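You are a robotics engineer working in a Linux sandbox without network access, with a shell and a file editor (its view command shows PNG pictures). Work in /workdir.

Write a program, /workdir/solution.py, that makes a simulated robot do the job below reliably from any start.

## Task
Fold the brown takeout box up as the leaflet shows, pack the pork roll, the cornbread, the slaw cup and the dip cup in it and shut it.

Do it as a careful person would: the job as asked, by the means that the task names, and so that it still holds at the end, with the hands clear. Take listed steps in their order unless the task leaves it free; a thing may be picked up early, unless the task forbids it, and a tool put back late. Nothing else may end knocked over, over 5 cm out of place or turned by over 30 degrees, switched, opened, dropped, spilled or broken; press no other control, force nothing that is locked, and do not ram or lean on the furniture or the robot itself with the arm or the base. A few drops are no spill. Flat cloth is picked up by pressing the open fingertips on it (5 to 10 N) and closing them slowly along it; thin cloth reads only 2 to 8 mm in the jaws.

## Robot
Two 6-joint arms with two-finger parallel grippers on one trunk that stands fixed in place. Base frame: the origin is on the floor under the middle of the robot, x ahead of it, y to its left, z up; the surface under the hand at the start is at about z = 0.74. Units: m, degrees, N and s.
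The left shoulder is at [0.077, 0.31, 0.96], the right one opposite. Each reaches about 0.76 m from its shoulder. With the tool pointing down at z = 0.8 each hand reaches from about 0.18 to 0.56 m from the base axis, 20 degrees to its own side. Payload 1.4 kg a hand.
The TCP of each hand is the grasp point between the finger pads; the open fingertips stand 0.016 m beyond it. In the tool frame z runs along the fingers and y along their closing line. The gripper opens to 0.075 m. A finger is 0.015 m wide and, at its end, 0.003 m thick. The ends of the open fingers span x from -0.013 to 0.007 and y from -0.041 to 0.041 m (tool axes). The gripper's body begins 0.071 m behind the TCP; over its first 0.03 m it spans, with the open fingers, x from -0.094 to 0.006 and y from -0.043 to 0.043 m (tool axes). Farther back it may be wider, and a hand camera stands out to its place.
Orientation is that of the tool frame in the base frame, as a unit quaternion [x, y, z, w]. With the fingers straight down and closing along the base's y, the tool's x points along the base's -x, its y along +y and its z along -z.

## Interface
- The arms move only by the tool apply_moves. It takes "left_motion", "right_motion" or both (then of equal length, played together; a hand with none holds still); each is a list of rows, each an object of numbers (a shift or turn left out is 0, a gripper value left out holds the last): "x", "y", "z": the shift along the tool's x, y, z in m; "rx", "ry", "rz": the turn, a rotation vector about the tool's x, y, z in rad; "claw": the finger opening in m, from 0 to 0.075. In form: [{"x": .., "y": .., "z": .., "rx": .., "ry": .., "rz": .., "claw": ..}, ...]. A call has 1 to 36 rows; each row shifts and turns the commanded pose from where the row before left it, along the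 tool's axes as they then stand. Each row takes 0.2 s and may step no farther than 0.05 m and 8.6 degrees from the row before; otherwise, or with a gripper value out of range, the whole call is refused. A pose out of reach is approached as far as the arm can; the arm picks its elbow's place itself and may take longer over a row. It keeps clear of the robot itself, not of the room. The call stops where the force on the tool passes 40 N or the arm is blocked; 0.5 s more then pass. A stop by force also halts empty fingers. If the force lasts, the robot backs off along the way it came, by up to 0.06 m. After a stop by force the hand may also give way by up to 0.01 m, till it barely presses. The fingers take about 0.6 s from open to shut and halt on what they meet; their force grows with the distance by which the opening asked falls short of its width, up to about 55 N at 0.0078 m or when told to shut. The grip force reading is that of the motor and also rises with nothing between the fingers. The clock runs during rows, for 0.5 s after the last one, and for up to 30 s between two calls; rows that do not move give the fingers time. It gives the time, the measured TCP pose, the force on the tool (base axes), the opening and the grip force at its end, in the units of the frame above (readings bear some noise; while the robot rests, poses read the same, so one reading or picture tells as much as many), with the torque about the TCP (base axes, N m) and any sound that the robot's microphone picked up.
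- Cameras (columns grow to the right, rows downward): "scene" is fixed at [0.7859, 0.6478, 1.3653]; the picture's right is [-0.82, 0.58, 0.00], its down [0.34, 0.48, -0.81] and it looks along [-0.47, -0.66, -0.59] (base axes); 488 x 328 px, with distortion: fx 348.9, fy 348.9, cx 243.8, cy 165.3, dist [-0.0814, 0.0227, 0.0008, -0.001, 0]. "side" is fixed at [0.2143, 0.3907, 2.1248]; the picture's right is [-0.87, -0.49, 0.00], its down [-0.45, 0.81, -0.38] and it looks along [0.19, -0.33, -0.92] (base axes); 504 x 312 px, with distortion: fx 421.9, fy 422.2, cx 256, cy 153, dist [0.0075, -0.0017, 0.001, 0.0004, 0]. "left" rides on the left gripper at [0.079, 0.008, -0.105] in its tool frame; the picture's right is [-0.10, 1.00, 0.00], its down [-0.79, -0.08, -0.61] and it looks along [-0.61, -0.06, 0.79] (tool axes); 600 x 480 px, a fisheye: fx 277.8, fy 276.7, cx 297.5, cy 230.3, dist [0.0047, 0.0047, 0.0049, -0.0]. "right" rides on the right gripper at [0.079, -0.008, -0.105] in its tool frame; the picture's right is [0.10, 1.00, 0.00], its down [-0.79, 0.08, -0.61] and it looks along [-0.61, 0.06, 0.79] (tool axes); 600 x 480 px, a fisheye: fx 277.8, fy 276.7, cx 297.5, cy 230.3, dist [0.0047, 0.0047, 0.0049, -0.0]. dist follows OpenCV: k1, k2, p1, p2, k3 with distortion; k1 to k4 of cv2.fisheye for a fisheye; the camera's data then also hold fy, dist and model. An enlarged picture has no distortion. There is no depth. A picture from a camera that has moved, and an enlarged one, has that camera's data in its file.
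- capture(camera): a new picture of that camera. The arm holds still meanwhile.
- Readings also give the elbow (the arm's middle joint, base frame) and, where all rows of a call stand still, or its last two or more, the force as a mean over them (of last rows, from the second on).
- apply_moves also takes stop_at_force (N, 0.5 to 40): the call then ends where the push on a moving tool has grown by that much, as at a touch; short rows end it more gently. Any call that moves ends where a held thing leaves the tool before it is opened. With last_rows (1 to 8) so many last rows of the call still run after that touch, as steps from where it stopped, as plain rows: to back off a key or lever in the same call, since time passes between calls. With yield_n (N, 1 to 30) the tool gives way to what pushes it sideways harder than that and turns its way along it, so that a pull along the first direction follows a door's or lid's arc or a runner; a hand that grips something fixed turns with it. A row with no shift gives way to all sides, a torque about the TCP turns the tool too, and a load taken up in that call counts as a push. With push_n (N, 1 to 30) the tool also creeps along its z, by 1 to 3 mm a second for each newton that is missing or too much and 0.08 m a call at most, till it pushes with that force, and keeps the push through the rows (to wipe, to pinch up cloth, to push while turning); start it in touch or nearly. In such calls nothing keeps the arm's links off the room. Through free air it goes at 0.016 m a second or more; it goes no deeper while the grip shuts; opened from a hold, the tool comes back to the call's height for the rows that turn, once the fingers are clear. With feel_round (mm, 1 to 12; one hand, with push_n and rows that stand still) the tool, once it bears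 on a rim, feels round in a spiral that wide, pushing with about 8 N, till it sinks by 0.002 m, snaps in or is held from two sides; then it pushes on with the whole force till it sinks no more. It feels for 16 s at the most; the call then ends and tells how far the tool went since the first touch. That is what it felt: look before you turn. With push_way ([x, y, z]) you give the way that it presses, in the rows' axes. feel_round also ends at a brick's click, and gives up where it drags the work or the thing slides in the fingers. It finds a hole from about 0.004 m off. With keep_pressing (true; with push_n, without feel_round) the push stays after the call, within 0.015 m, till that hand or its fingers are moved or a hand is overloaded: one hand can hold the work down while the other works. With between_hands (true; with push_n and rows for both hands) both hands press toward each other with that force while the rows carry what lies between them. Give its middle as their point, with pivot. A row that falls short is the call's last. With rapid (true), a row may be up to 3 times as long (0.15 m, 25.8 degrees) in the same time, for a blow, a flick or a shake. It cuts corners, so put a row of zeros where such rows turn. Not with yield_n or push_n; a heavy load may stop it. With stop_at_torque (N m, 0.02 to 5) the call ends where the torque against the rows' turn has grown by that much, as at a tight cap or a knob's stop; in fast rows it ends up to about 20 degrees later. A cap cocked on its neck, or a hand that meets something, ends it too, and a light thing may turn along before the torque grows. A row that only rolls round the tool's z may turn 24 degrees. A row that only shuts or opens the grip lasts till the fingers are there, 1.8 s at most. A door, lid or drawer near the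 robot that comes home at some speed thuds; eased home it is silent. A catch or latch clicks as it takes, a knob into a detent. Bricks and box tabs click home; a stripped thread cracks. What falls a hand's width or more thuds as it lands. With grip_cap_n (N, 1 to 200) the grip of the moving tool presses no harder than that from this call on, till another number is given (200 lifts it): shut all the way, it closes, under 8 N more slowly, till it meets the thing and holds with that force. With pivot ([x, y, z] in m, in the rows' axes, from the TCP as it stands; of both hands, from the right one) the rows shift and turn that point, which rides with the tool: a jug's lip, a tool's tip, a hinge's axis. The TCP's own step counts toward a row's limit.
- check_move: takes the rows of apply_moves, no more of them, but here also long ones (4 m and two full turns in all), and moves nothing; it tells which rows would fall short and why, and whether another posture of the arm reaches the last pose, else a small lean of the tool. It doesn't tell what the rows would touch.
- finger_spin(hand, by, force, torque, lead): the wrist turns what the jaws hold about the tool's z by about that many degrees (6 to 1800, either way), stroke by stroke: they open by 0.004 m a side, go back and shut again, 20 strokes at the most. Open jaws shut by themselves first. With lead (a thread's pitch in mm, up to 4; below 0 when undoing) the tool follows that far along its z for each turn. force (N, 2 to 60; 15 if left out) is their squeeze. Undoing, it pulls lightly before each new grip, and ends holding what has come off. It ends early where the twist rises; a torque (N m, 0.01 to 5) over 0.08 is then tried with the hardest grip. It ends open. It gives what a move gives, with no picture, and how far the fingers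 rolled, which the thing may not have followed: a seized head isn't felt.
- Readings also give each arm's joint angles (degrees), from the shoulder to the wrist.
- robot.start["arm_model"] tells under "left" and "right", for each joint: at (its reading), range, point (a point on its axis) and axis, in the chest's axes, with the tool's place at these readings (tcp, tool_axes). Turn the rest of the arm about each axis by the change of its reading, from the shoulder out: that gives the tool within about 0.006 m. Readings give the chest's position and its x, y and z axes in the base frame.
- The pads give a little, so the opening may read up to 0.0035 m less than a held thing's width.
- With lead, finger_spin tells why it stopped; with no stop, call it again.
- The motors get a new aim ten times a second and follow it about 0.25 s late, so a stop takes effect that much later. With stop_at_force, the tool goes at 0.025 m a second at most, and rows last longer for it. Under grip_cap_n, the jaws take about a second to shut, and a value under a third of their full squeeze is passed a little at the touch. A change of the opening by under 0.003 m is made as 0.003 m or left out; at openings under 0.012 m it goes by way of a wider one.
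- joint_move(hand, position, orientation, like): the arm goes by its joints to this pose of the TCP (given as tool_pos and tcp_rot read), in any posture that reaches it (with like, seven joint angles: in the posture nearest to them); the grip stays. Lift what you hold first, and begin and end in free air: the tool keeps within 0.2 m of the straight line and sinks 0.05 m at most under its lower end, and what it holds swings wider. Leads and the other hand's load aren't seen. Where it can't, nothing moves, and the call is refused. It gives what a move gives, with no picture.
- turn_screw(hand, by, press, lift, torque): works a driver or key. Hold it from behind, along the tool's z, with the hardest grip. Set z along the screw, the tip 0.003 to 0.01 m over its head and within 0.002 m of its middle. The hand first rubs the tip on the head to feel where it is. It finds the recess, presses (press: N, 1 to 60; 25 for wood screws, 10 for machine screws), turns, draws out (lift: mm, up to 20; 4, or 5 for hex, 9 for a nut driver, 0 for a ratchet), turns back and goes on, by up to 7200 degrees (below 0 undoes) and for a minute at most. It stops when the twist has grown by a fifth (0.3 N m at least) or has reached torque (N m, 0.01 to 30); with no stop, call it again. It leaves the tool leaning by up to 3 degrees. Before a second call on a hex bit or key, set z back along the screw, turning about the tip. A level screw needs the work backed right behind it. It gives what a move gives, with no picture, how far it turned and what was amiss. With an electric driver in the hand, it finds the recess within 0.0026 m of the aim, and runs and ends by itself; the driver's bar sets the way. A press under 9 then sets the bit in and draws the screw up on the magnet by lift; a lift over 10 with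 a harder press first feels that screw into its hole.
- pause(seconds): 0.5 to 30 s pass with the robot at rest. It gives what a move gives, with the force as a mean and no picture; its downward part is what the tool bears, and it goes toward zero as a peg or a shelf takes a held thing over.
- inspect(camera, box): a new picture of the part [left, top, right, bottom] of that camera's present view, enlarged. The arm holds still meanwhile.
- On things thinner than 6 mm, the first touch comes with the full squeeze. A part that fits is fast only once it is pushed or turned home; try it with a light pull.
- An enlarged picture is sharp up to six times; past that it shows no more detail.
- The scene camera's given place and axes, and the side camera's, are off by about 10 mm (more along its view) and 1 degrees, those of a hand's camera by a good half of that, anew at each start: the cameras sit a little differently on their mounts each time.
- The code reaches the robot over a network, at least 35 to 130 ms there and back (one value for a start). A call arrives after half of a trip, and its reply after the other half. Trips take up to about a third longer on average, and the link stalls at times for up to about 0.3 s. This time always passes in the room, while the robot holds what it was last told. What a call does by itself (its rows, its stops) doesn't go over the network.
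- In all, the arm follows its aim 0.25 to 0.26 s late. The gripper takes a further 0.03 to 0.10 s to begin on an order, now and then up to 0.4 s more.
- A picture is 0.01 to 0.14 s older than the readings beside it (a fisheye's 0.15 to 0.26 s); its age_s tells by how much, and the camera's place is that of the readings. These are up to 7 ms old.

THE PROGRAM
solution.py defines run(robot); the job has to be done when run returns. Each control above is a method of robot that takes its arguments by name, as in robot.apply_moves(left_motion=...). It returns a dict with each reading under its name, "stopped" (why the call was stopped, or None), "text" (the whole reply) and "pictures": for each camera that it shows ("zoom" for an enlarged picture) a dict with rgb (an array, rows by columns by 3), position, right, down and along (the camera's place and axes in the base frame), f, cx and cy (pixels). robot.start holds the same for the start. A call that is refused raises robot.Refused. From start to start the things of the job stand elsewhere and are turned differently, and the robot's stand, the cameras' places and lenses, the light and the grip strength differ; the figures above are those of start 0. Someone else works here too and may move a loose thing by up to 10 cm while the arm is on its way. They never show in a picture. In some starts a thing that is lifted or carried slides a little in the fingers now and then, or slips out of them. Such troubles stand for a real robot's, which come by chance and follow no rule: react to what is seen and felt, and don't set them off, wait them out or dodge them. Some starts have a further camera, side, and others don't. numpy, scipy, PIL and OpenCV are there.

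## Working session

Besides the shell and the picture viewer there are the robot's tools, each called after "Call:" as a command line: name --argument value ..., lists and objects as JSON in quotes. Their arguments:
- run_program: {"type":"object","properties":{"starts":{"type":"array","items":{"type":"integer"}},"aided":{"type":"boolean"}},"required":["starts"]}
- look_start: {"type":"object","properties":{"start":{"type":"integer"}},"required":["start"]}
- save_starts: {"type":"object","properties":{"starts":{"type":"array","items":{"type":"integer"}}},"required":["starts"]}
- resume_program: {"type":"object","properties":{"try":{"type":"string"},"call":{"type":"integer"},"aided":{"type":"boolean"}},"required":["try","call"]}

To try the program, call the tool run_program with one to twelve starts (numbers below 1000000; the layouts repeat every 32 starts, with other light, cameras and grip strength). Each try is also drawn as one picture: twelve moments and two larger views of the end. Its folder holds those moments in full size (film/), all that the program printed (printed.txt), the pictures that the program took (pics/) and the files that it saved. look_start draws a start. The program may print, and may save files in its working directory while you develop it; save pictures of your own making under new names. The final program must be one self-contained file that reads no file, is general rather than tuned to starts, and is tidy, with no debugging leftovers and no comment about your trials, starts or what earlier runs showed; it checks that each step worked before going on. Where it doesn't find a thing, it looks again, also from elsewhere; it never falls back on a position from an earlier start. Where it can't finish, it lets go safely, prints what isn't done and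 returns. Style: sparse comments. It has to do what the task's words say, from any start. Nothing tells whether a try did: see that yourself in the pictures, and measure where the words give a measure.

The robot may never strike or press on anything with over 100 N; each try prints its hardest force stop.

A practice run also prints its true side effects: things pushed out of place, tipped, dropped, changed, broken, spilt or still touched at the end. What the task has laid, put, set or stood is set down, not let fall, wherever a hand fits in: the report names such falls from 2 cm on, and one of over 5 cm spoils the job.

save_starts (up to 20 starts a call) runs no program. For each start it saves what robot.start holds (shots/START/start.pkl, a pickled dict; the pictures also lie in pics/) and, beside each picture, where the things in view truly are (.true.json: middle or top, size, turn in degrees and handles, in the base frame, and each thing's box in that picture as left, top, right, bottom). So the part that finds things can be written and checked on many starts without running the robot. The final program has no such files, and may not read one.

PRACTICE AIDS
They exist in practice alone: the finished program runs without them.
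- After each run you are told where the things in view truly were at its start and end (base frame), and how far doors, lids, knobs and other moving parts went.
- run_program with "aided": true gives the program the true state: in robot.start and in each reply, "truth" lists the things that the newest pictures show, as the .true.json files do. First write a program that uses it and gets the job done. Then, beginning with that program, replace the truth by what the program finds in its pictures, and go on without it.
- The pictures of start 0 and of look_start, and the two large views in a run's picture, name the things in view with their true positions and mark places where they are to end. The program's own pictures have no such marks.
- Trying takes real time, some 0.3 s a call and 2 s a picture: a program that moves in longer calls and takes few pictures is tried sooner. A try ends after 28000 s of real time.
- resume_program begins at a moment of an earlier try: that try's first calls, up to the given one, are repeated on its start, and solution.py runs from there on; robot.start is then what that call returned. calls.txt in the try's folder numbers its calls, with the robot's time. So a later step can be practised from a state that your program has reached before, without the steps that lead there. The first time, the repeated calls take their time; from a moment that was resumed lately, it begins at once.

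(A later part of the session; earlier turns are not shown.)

View /workdir/m.png

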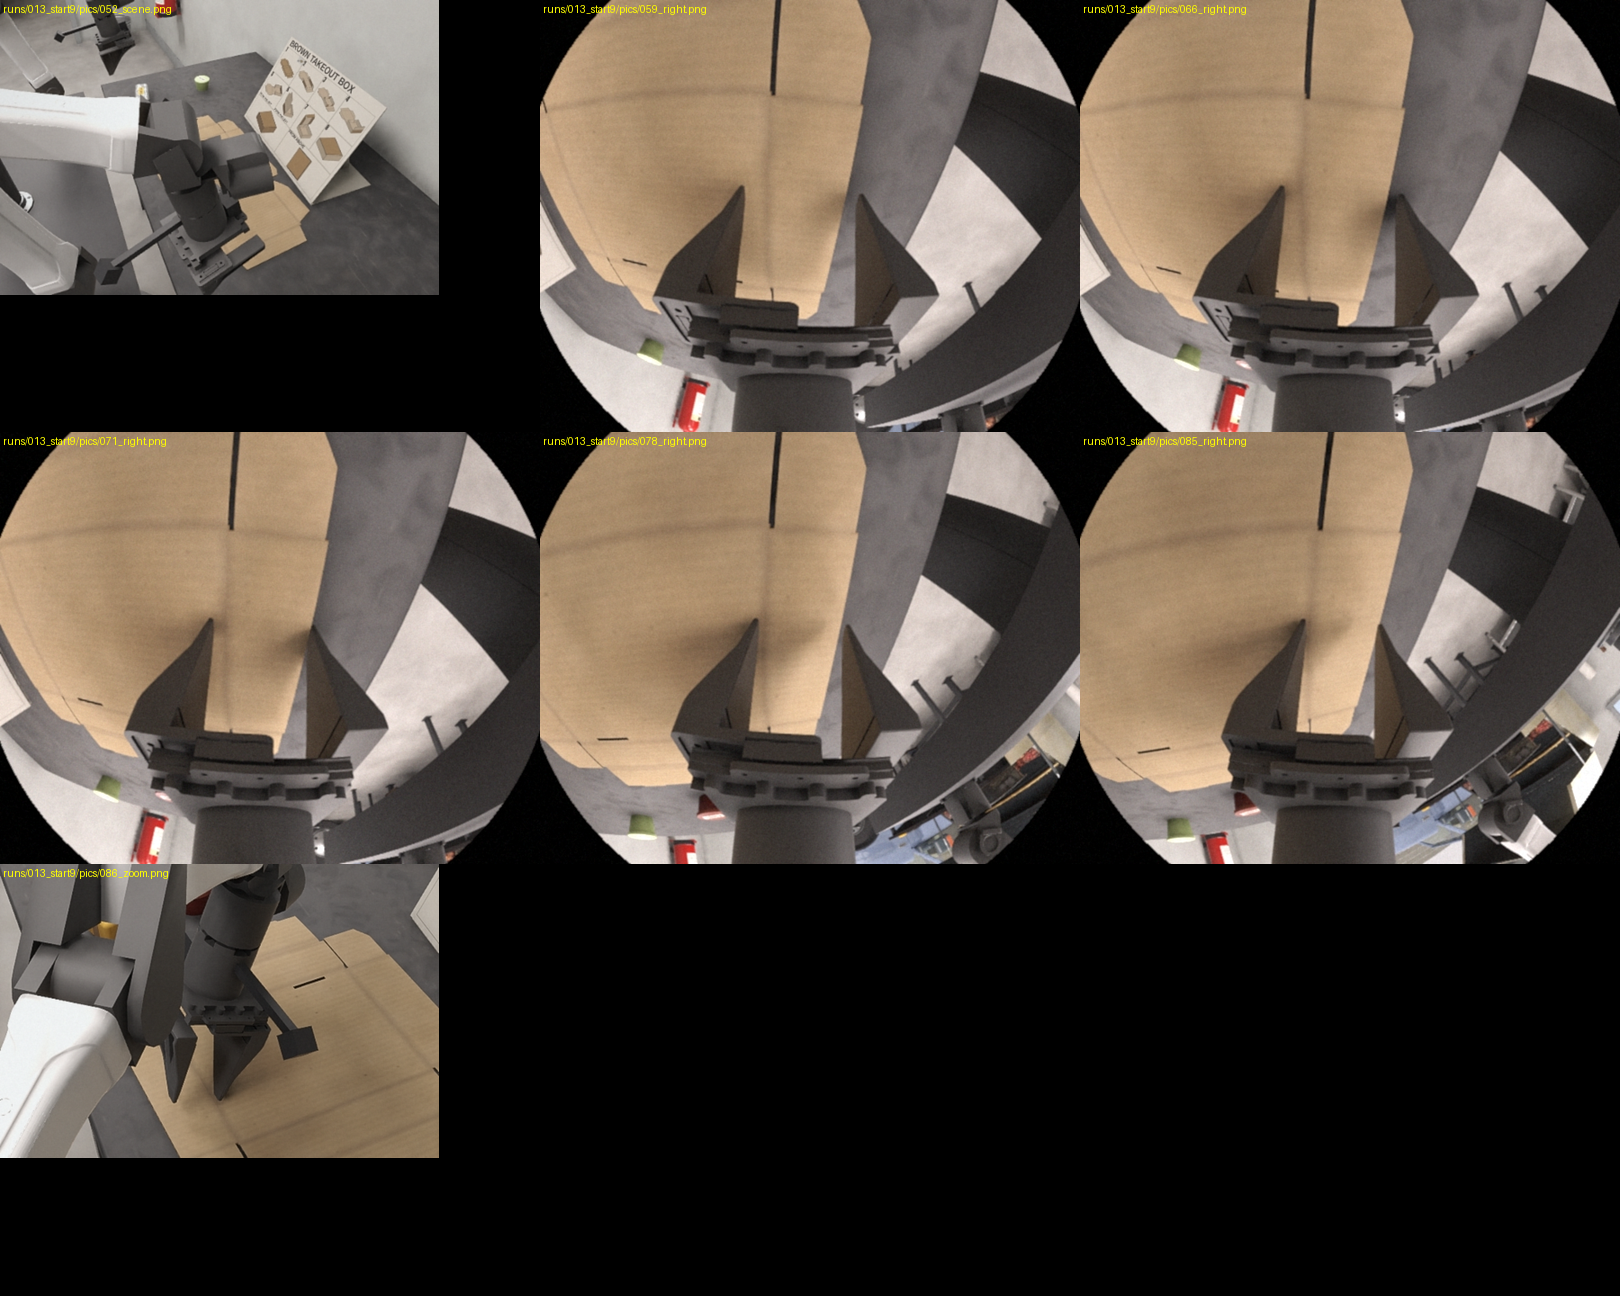

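```bash
cd /workdir && ls && cat dev/core.py && cat dev/dbg.py && cat mk.sh res.sh last.sh
```

```text
blank.png
dev
geo.py
last.sh
log.txt
m.png
m2.png
mk.sh
mont.py
obs.pkl
ov.py
pics
res.sh
runs
shots
solution.py
start0
t.py
t2.py
import time
import cv2
import numpy as np
from scipy.optimize import least_squares
from scipy.spatial.transform import Rotation as Rot

TABLE = 0.74
CARD = 0.003
UP = np.array([0.0, 0.0, 1.0])
TIP = np.array([0.0, 0.0, 0.016])
WRIST = np.array([0.0447, 0.0, 0.182])
UPPER, FORE, HAND = 0.264, 0.2522, 0.074
SIDE = {'left': 1, 'right': -1}


def vec(*v):
    return np.array(v, float)


def unit(v):
    v = np.asarray(v, float)
    return v / np.linalg.norm(v)


def expm(v):
    return cv2.Rodrigues(np.asarray(v, float))[0]


def logm(R):
    return Rot.from_matrix(R).as_rotvec()


def rx(a):
    c, s = np.cos(np.radians(a)), np.sin(np.radians(a))
    return np.array([[1, 0, 0], [0, c, -s], [0, s, c]])


def ry(a):
    c, s = np.cos(np.radians(a)), np.sin(np.radians(a))
    return np.array([[c, 0, s], [0, 1, 0], [-s, 0, c]])


def rz(a):
    c, s = np.cos(np.radians(a)), np.sin(np.radians(a))
    return np.array([[c, -s, 0], [s, c, 0], [0, 0, 1]])


def hor(az):
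    return rz(az)[:, 0]


def lean(az, tilt):
    """Direction that is tilted from straight down toward the azimuth."""
    return hor(az) * np.sin(np.radians(tilt)) - UP * np.cos(np.radians(tilt))


def frame(z, x):
    """Tool axes from the fingers' direction and the camera's side."""
    z = unit(z)
    x = unit(x - z * (z @ x))
    return np.stack([x, np.cross(z, x), z], 1)


def azimuth(v):
    return np.degrees(np.arctan2(v[1], v[0]))


def wrap(a):
    return (a + 180) % 360 - 180


def shoulder(name):
    return vec(0.06, 0.3 * SIDE[name], 0.96)


def ik(name, tip, R):
    """Joint angles for a fingertip pose, and the reach left over."""
    w = tip - R @ WRIST - shoulder(name)
    a = azimuth(w)
    L = rz(-a) @ R
    yaw = np.degrees(np.arcsin(np.clip(L[1, 2], -1, 1)))
    pitch = np.arctan2(L[0, 2], L[2, 2]) % (2 * np.pi)
    r = np.hypot(w[0], w[1]) - 0.02 - HAND * np.sin(pitch)
    h = w[2] - HAND * np.cos(pitch)
    d = np.hypot(r, h)
    el = np.arccos(np.clip((d * d - UPPER ** 2 - FORE ** 2) / (2 * UPPER * FORE), -1, 1))
    sh = np.arctan2(r, h) - np.arctan2(FORE * np.sin(el), UPPER + FORE * np.cos(el))
    sh, el, pitch = np.degrees([sh, el, pitch])
    M = (ry(pitch) @ rx(-yaw)).T @ L
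    return vec(a, sh, el + 13.76, pitch - sh - el - 13.76, yaw, azimuth(M[:, 0])), UPPER + FORE - d


def links(name, q):
    """Shoulder, elbow, wrist joints and fingertip, and the tool's axes."""
    A = rz(q[0])
    pts = [shoulder(name) + A[:, 0] * 0.02]
    for length, angle in ((UPPER, q[1]), (FORE, q[1] + q[2] - 13.76), (HAND, q[1] + q[2] + q[3])):
        pts.append(pts[-1] + A @ ry(angle)[:, 2] * length)
    R = A @ ry(q[1] + q[2] + q[3]) @ rx(-q[4]) @ rz(q[5])
    return pts + [pts[-1] + R @ WRIST], R


def fk(name, q):
    pts, R = links(name, q)
    return pts[-1], R
import pickle
np.set_printoptions(suppress=True,linewidth=200,precision=1)
LOG=open('log.txt','w')
def log(*a): print(*a,file=LOG,flush=True)
def notes(r): return ' | '.join(l for l in r['text'].split('\n') if not l.startswith(('t:','left_','right_','left joints','right joints','chest')))[:260]
SHORT={'back wall':'bw','right back ear':'rbe','right side':'rs','left back ear':'lbe','lid':'lid','left side':'ls','right lid wing':'rw','front wall':'fw','left lid wing':'lw','right front ear':'rfe','wall top':'top','inner wall':'iw','left front ear':'lfe','lid flap':'flap'}
def truth(r):
    o={}
    for t in r.get('truth',[]):
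        if t['name']=='brown takeout box': o['box']=t
        elif 'now' in t: o[SHORT[t['name'][18:]]]=t['now']
    return o
def tstr(r):
    o=truth(r); b=o.pop('box',None)
    return (f"[{b['centre'][0]*1000:.0f} {b['centre'][1]*1000:.0f} {b['centre'][2]*1000:.0f} {b['yaw']:.0f} t{b['tilt']}] " if b else '')+' '.join(f'{k}={v:.0f}' for k,v in sorted(o.items()) if abs(v)>0.6)
def save_state(arms,box,name,extra=None):
    pickle.dump(dict(arms={a.name:{k:v for k,v in a.__dict__.items() if k not in('robot','last')} for a in arms},box=(*box.c[:2],box.yaw),extra=extra),open(name+'.pkl','wb'))
def load_state(robot,f):
    d=pickle.load(open(f,'rb')); arms=[]
    for n in ('left','right'):
        a=Arm.__new__(Arm); a.__dict__.update(d['arms'][n]); a.robot=robot; a.last=robot.start; arms.append(a)
    return arms[0],arms[1],Box(*d['box'])
#!/bin/bash
cat dev/core.py dev/dbg.py dev/vis.py dev/cal.py - > solution.py
#!/bin/bash
D=$(./last.sh); echo $D; sed 's/  */ /g' $D/log.txt; python3 mont.py m.png ${1:-4} ${2:-0.7} $(ls $D/pics/0*.png | grep -v /000)
#!/bin/bash
ls -d runs/* | sort -V | tail -${1:-1}
```

```bash
cd /workdir && cat dev/vis.py && cat dev/cal.py && cat mont.py && cat dev/cam.py
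```

```text
def project(c,Q):
    x,y,z=Q[...,0],Q[...,1],Q[...,2]; d=c.get('dist')
    if c.get('model')=='fisheye':
        r=np.hypot(x,y); th=np.arctan2(r,z); t2=th*th
        s=th*(1+t2*(d[0]+t2*(d[1]+t2*(d[2]+t2*d[3]))))/np.maximum(r,1e-9)
        u,v=x*s,y*s
    else:
        z=np.maximum(z,1e-4); u,v=x/z,y/z
        if d is not None:
            r2=np.minimum(u*u+v*v,2); k=1+r2*(d[0]+r2*(d[1]+r2*d[4]))
            u,v=u*k+2*d[2]*u*v+d[3]*(r2+2*u*u), v*k+d[2]*(r2+2*v*v)+2*d[3]*u*v
    return np.stack([c['cx']+c['f']*u, c['cy']+c.get('fy',c['f'])*v],-1)
def campose(c):
    U,_,V=np.linalg.svd(np.array([c['right'],c['down'],c['along']],float).T); return np.array(c['position'],float),U@V
HALF=np.array([(0,-202),(39.6,-202),(41.5,-205),(72.5,-205),(74.4,-202),(95.9,-202),(99,-145.5),(102.6,-145.5),(104.8,-147.7),(142.3,-147.7),(152.5,-128),(152.5,-88.8),(154.4,-88.8),(154.4,88.8),(152.5,88.8),(152.5,128),(142.3,147.7),(104.8,147.7),(97.2,150.7),(106,152.4),(115,158.7),(124,169),(133,182.7),(141.5,200.4),(141.5,293.3),(97.2,310.2),(97.2,317.6),(91.5,317.6),(80,362),(0,362)])/1000
OUTLINE=np.r_[HALF,HALF[-2:0:-1]*[-1,1]]
def outline_points(gap=0.005):
    P,N=[],[]
    for a,b in zip(OUTLINE,np.roll(OUTLINE,-1,0)):
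        l=np.linalg.norm(b-a)
        if l<0.011: continue
        n=max(1,int((l-0.006)/gap)); d=(b-a)/l
        for t in np.linspace(0.004,l-0.004,n) if n>1 else [l/2]:
            P.append([*(a+d*t),0.003]); N.append([d[1],-d[0],0])
    return np.array(P),np.array(N)
def cardness(rgb):
    f=cv2.GaussianBlur(rgb.astype(np.float32),(0,0),0.8)
    return np.sqrt(np.maximum(f[...,0]-0.75*f[...,2],0)+4)
def sample(img,uv):
    s=uv.shape[:-1]; uv=uv.astype(np.float32).reshape(-1,s[-1] if len(s)>1 else 1,2)
    return cv2.remap(img,uv[...,0],uv[...,1],cv2.INTER_LINEAR,borderMode=cv2.BORDER_REPLICATE).reshape(s)
def fit_flat(c,t,R,reach=(30,20,12,8,5,3,3),dbg=None):
    """t,R: camera pose in box frame"""
    P0,N=outline_points(); img=cardness(c['rgb']); H,W=img.shape; R0,t0=R,t
    for w in reach:
        P=P0.copy(); P[((t-P)*N).sum(1)>0,2]=0.0003
        f=lambda t,R,P=P: project(c,(P-t)@R)
        uv=f(t,R); T=project(c,(P+np.cross([0,0,1],N)*1e-3-t)@R)-uv; n=np.c_[T[:,1],-T[:,0]]; n/=np.linalg.norm(n,axis=1)[:,None]
        n*=np.sign(((project(c,(P+N*1e-3-t)@R)-uv)*n).sum(1))[:,None]
        s=np.arange(-w-1.5,w+1.51,0.5); prof=sample(img,uv[:,None]+n[:,None]*s[None,:,None])
        g=prof[:,:-6]-prof[:,6:]; k=np.argmax(g*(1-0.3*np.abs(s[3:-3])/w),1).clip(1,g.shape[1]-2); i=np.arange(len(k))
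        a,b,d=g[i,k-1],g[i,k],g[i,k+1]; off=s[3:-3][k]+0.5*np.clip(0.5*(a-d)/np.minimum(a-2*b+d,-1e-6),-1,1)
        ok=(uv[:,0]>4)&(uv[:,0]<W-5)&(uv[:,1]>4)&(uv[:,1]<H-5)&(b>1.3)
        if c.get('model')=='fisheye': ok&=np.hypot(uv[:,0]-c['cx'],uv[:,1]-c['cy'])<300
        J=np.stack([((f(t+e*1e-4,R)-uv)*n).sum(1)/1e-4 for e in np.eye(3)]+[((f(t,Rot.from_rotvec(e*1e-4).as_matrix()@R)-uv)*n).sum(1)/1e-4 for e in np.eye(3)],1)
        x=np.zeros(6); lam=np.diag([1/0.02**2]*3+[1/0.08**2]*3)*max(1,w*w/4); cur=np.r_[t-t0,Rot.from_matrix(R@R0.T).as_rotvec()]
        for sc in (w,w/2,w/4,w/6,w/6):
            e=off-J@x; wt=ok/(1+(e/max(sc,0.6))**2)**2
            x=np.linalg.solve(J.T@(J*wt[:,None])+lam,J.T@(wt*off)-lam@cur)
        t=t+x[:3]; R=Rot.from_rotvec(x[3:]).as_matrix()@R
    good=ok&(np.abs(e)<1.2)
    if dbg is not None:
        im=c['rgb'].copy()
        for p,g in zip(f(t,R),good): cv2.circle(im,(int(p[0]*8),int(p[1]*8)),8,(0,255,0) if g else (255,0,0),-1,shift=3)
        dbg.append(im)
    return t,R,good.sum(),np.sqrt(np.mean(e[good]**2))
def fingertip(c,guess,up):
    """apex of a dark finger over card, in pixels"""
    k=4; r=26; up=unit(up); side=np.array([-up[1],up[0]])
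    a,b=np.meshgrid(np.arange(-r*k,r*k+1)/k,np.arange(-r*k,r*k+1)/k)
    uv=guess+a[...,None]*side-b[...,None]*up
    red=sample(c['rgb'][...,0].astype(np.float32),uv); card=sample(cardness(c['rgb']),uv)
    lo,hi=np.percentile(red,2),np.percentile(red,60)
    if hi<lo+50: return None
    n,lab,st,_=cv2.connectedComponentsWithStats((red<(lo+hi)/2).astype(np.uint8))
    if n<2: return None
    j=1+np.argmax(st[1:,4]); m=lab==j; top=st[j,1]
    if top<5*k or top>(2*r-10)*k or not m[-1].any(): return None
    xs=np.nonzero(m[top:top+3*k])[1]; x=xs.mean()
    if not 7*k<x<(2*r-7)*k or m[top+8*k].sum()>19*k: return None
    x=int(x); ring=card[top-4*k:top+8*k,x-7*k:x+7*k][~cv2.dilate(m.astype(np.uint8),np.ones((4*k+1,4*k+1)))[top-4*k:top+8*k,x-7*k:x+7*k].astype(bool)]
    if ring.min()<0.8*np.median(ring) or np.median(ring)<4.5: return None
    return guess+(xs.mean()/k-r)*side-(top/k-r)*up
CAL_SIGMA = np.array([1, 1.5, 2, 4, 3, 3] + [0.012] * 3 + [0.008] * 3 + [0.008, 0.008, 0.012] + [0.02] * 3 + [0.002, 0.001, 0.002] + [1.5, 1.5, 3, 3])


class Arm:
    def __init__(self, robot, name):
        self.robot, self.name = robot, name
        self.cal = np.zeros(len(CAL_SIGMA))
        self.read(robot.start)
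        self.cmd = self.raw
        self.claw = self.width
        p, R = campose(robot.start['pictures'][name])
        self.mount = self.raw[1].T @ (p - self.raw[0]), self.raw[1].T @ R
        self.views, self.tips = [], []

    def read(self, r):
        n = self.name
        if n + '_tool_pos' in r:
            R = Rot.from_quat(r[n + '_tcp_rot']).as_matrix()
            self.raw = np.array(r[n + '_tool_pos']) + R @ TIP, R
            self.force = np.array(r[n + '_wrist_force'])
            self.width = r[n + '_gripper_width']
            self.last = r

    def offsets(self, q, cal):
        pts, R = links(self.name, q)
        mass = pts[4] - R @ vec(0.04, 0, 0.13)
        out = hor(q[0])
        arm = [(mass - p) @ out for p in pts[:3]] + [(mass - pts[3]) @ np.cross(UP, out)]
        return cal[:6] + np.r_[0, cal[21:25] * arm / 0.3, 0]

    def from_joints(self, q, cal):
        p, R = fk(self.name, q + self.offsets(q, cal))
        B, s = expm(cal[9:12]), shoulder(self.name)
        return s + B @ (p + R @ cal[18:21] - s) + cal[6:9], B @ R

    def true(self, pose):
        return self.from_joints(ik(self.name, *pose)[0], self.cal)

    def reading(self, tip, R):
        cal = self.cal
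        B, s = expm(cal[9:12]), shoulder(self.name)
        R = B.T @ R
        q = ik(self.name, s + B.T @ (tip - cal[6:9] - s) - R @ cal[18:21], R)[0]
        return fk(self.name, q - self.offsets(q - cal[:6], cal))

    def lens(self, cal):
        p, R = self.mount
        return p + R @ cal[12:15] - cal[18:21], R @ expm(cal[15:18])

    def joints_of(self, pic):
        p, R = campose(pic)
        R = R @ self.mount[1].T
        return ik(self.name, p - R @ self.mount[0], R)[0]

    def camera(self, q, cal=None):
        cal = self.cal if cal is None else cal
        p, R = self.from_joints(q, cal)
        cp, cR = self.lens(cal)
        return p + R @ cp, R @ cR

    def tip_pixel(self, pic, y, cal, back=0.0):
        cp, cR = self.lens(cal)
        return project(pic, (vec(0, y, -back) - cp) @ cR)

    @property
    def pos(self):
        return self.true(self.raw)[0]

    @property
    def aim(self):
        return self.true(self.cmd)

    def rows(self, way, step, turn):
        rows = []
        p, R = self.cmd
        for tip, R1 in way:
            p1, R1 = self.reading(np.asarray(tip, float), R1)
            p0, R0, rv = p, R, logm(R.T @ R1)
            n = max(1, int(np.ceil(max(np.linalg.norm(p1 - p0) / step, np.degrees(np.linalg.norm(rv)) / turn))))
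            for i in range(1, n + 1):
                pn, Rn = p0 + (p1 - p0) * i / n, R0 @ expm(rv * i / n)
                d = R.T @ (pn - Rn @ TIP - p + R @ TIP)
                rows.append(dict(zip(('x', 'y', 'z', 'rx', 'ry', 'rz'), map(float, np.r_[d, rv / n]))))
                p, R = pn, Rn
        return rows, (p, R)

    def path(self, way, step=0.03, turn=7.5, claw=None, hold=0, **kw):
        rows, end = self.rows(way, step, turn)
        rows += [{} for _ in range(hold)]
        if claw is not None:
            rows[0]['claw'] = self.claw = float(claw)
        self.short = False
        for i in range(0, len(rows), 36):
            r = self.robot.apply_moves(**{self.name + '_motion': rows[i:i + 36]}, **kw)
            self.read(r)
            if notes(r): log('NOTE', self.name, notes(r))
            self.short = bool(r['stopped']) or 'out of reach' in r['text']
            if self.short:
                self.cmd = self.raw
                return False
        self.cmd = end
        return True

    def go(self, tip, R=None, **kw):
        return self.path([(tip, self.aim[1] if R is None else R)], **kw)

    def by(self, d, **kw):
        return self.go(self.aim[0] + d, **kw)

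    def settle(self, tip, R=None, n=3, tol=0.001):
        for _ in range(n):
            p, Rn = self.true(self.raw)
            e = np.asarray(tip) - p
            w = np.zeros(3) if R is None else logm(R @ Rn.T)
            if np.linalg.norm(e) < tol and np.linalg.norm(w) < 0.012:
                break
            p, Rc = self.aim
            self.go(p + 0.9 * e, expm(0.9 * w) @ Rc)


class Box:
    def __init__(self, x, y, yaw):
        self.set(x, y, yaw)

    def set(self, x, y, yaw):
        self.c, self.yaw, self.R = vec(x, y, TABLE), yaw, rz(yaw)

    def w(self, *p):
        return self.c + self.R @ np.array(p, float).ravel()

    def b(self, p):
        return (p - self.c) @ self.R


def take_view(arm, box, dbg=None):
    pic = arm.robot.capture(camera=arm.name)['pictures'][arm.name]
    q = arm.joints_of(pic)
    p, R = arm.camera(q)
    t, Rc, n, rms = fit_flat(pic, box.b(p), box.R.T @ R, dbg=dbg)
    if n >= 70:
        arm.views.append((q, t, Rc))
    if arm.width > 0.07:
        for y in (arm.width / 2 + 0.0013, -arm.width / 2 - 0.0013):
            g = arm.tip_pixel(pic, y, arm.cal)
            uv = fingertip(pic, g, g - arm.tip_pixel(pic, y, arm.cal, 0.01))
            if uv is not None:
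                arm.tips.append((y, uv))
    arm.pic = {k: v for k, v in pic.items() if k != 'rgb'}
    return n


def calibrate(arms, box):
    n = len(CAL_SIGMA)
    start = vec(*box.c[:2], box.yaw)

    def residuals(x):
        b = Box(*(start + x[:3] * [0.02, 0.02, 3]))
        out = [x]
        for i, arm in enumerate(arms):
            cal = x[3 + i * n:3 + (i + 1) * n] * CAL_SIGMA
            tip = -arm.mount[0] @ arm.mount[1]
            for q, t, Rc in arm.views:
                p, R = arm.camera(q, cal)
                out += [(p + R @ tip - b.w(t + Rc @ tip)) / 0.0008, logm(R @ (b.R @ Rc).T) / 0.004]
            for s in (1, -1):
                seen = [(y, *uv) for y, uv in arm.tips if y * s > 0]
                if seen:
                    y, u, v = np.median(seen, 0)
                    out.append((arm.tip_pixel(arm.pic, y, cal) - [u, v]) / 0.3)
        return np.concatenate(out)

    x = least_squares(residuals, np.r_[0, 0, 0, np.concatenate([a.cal / CAL_SIGMA for a in arms])], max_nfev=6).x
    fit = least_squares(residuals, x, loss='soft_l1', f_scale=2, max_nfev=8)
    box.set(*(start + fit.x[:3] * [0.02, 0.02, 3]))
    for i, arm in enumerate(arms):
        arm.cal = fit.x[3 + i * n:3 + (i + 1) * n] * CAL_SIGMA
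    return np.sqrt(np.mean(fit.fun[len(x):] ** 2))
import sys, numpy as np
from PIL import Image, ImageDraw
def mont(files, out, cols=3, scale=1.0, labels=None):
    ims=[Image.open(f).convert('RGB') if isinstance(f,str) else Image.fromarray(f) for f in files]
    ims=[i.resize((int(i.width*scale),int(i.height*scale)),Image.LANCZOS) for i in ims]
    w=max(i.width for i in ims); h=max(i.height for i in ims)
    rows=(len(ims)+cols-1)//cols
    M=Image.new('RGB',(w*cols,h*rows))
    for k,i in enumerate(ims):
        d=ImageDraw.Draw(i); d.text((3,3), labels[k] if labels else (files[k][-34:] if isinstance(files[k],str) else str(k)), fill=(255,255,0))
        M.paste(i,((k%cols)*w,(k//cols)*h))
    M.save(out)
if __name__=='__main__':
    mont(sys.argv[4:], sys.argv[1], int(sys.argv[2]), float(sys.argv[3]))
import numpy as np, cv2, json
from PIL import Image
def load(f):
    c=json.load(open(f.replace('.png','.json'))); c['rgb']=np.array(Image.open(f).convert('RGB')); return c
def project(c,P):
    P=np.asarray(P,float); Rm=np.array([c['right'],c['down'],c['along']],float)
    Q=(P-np.array(c['position']))@Rm.T
    x,y,z=Q[...,0],Q[...,1],Q[...,2]
    d=c.get('dist')
    if c.get('model')=='fisheye':
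        r=np.hypot(x,y); th=np.arctan2(r,z); t2=th*th
        s=th*(1+t2*(d[0]+t2*(d[1]+t2*(d[2]+t2*d[3]))))/np.maximum(r,1e-9)
        u,v=x*s,y*s
    else:
        z=np.maximum(z,1e-4); u,v=x/z,y/z
        if d is not None:
            r2=u*u+v*v; k=1+r2*(d[0]+r2*(d[1]+r2*d[4]))
            u,v=u*k+2*d[2]*u*v+d[3]*(r2+2*u*u), v*k+d[2]*(r2+2*v*v)+2*d[3]*u*v
    return np.stack([c['cx']+c['f']*u, c['cy']+c.get('fy',c['f'])*v],-1)
def ortho(c,cen,yaw,xr,yr,res,z=0.743):
    xs=np.arange(xr[0],xr[1],res); ys=np.arange(yr[0],yr[1],res)
    X,Y=np.meshgrid(xs,ys,indexing='ij'); a=np.radians(yaw)
    P=np.stack([cen[0]+X*np.cos(a)-Y*np.sin(a),cen[1]+X*np.sin(a)+Y*np.cos(a),0*X+z],-1)
    uv=project(c,P).astype(np.float32)
    return cv2.remap(c['rgb'],uv[...,0],uv[...,1],cv2.INTER_LINEAR)
```

```bash
cd /workdir && ls runs runs/012_start9 runs/013* && cat runs/012_start9/calls.txt | tail -5 && ls start0 start0/pics && tail -60 solution.py
```

```text
runs:
003_start0
004_start9
005_start9
006_start9
007_start9
008_start9
009_start9
010_start8
011_start17
011_start9
012_start9
013_start9

runs/012_start9:
cal.pkl
calls.txt
film
film.png
log.txt
pics
printed.txt
solution.py

runs/013_start9:
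calls.txt
film
film.png
log.txt
pics
printed.txt
solution.py
37 63.5 s apply_moves
38 63.6 s capture
39 64.9 s apply_moves
40 67.2 s apply_moves
41 75.0 s capture
start0:
pics

start0/pics:
000_left.json
000_left.png
000_right.json
000_right.png
000_scene.json
000_scene.png
000_side.json
000_side.png
    if n >= 70:
        arm.views.append((q, t, Rc))
    if arm.width > 0.07:
        for y in (arm.width / 2 + 0.0013, -arm.width / 2 - 0.0013):
            g = arm.tip_pixel(pic, y, arm.cal)
            uv = fingertip(pic, g, g - arm.tip_pixel(pic, y, arm.cal, 0.01))
            if uv is not None:
                arm.tips.append((y, uv))
    arm.pic = {k: v for k, v in pic.items() if k != 'rgb'}
    return n


def calibrate(arms, box):
    n = len(CAL_SIGMA)
    start = vec(*box.c[:2], box.yaw)

    def residuals(x):
        b = Box(*(start + x[:3] * [0.02, 0.02, 3]))
        out = [x]
        for i, arm in enumerate(arms):
            cal = x[3 + i * n:3 + (i + 1) * n] * CAL_SIGMA
            tip = -arm.mount[0] @ arm.mount[1]
            for q, t, Rc in arm.views:
                p, R = arm.camera(q, cal)
                out += [(p + R @ tip - b.w(t + Rc @ tip)) / 0.0008, logm(R @ (b.R @ Rc).T) / 0.004]
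            for s in (1, -1):
                seen = [(y, *uv) for y, uv in arm.tips if y * s > 0]
                if seen:
                    y, u, v = np.median(seen, 0)
                    out.append((arm.tip_pixel(arm.pic, y, cal) - [u, v]) / 0.3)
        return np.concatenate(out)

    x = least_squares(residuals, np.r_[0, 0, 0, np.concatenate([a.cal / CAL_SIGMA for a in arms])], max_nfev=6).x
    fit = least_squares(residuals, x, loss='soft_l1', f_scale=2, max_nfev=8)
    box.set(*(start + fit.x[:3] * [0.02, 0.02, 3]))
    for i, arm in enumerate(arms):
        arm.cal = fit.x[3 + i * n:3 + (i + 1) * n] * CAL_SIGMA
    return np.sqrt(np.mean(fit.fun[len(x):] ** 2))
def run(robot):
    L,R,B=load_state(robot,'/workdir/runs/012_start9/cal.pkl')
    def show(tag,a):
        log(tag,'tip',B.b(a.pos)*1000,'lag',(a.aim[0]-a.pos)@B.R*1000,'rot',np.degrees(logm(a.aim[1]@a.true(a.raw)[1].T))@B.R,'F',a.force@B.R,'w',a.width,a.last[a.name+'_finger_force'],tstr(a.last))
    a=R; y=0.03
    def ori(phi): return B.R@ry(-phi)@frame(-UP,vec(0,1,0))
    def at(A,phi,w): return B.w(A+ry(-phi)@vec(w/2+0.0015,0,0))
    A=vec(0.088,y,0.003); w=0.072
    a.go(at(A+[0,0,0.06],-2.5,w),ori(-2.5),claw=w); a.go(at(A+[0,0,0.012],-2.5,w)); a.settle(at(A+[0,0,0.012],-2.5,w),ori(-2.5)); show('above',a)
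    robot.capture(camera='right')
    for i in range(5): a.by([0,0,-0.006]); show('down',a)
    robot.capture(camera='right')
    p0,R0=a.aim; piv=p0+B.R@ry(2.5)@vec(-w/2,0,0)
    for w in (0.068,0.064,0.060):
        a.by([0,0,0],claw=w,hold=2); show('close',a)
    robot.capture(camera='right')
    for phi in range(4,41,4):
        Q=B.R@ry(-phi)@B.R.T
        if phi%8==0: w-=0.003
        a.go(piv+Q@(p0-piv),Q@R0,claw=w); show(f'roll{phi}',a)
        if phi%20==0: robot.capture(camera='right')
    robot.inspect(camera='scene',box=[140,110,260,220])
```

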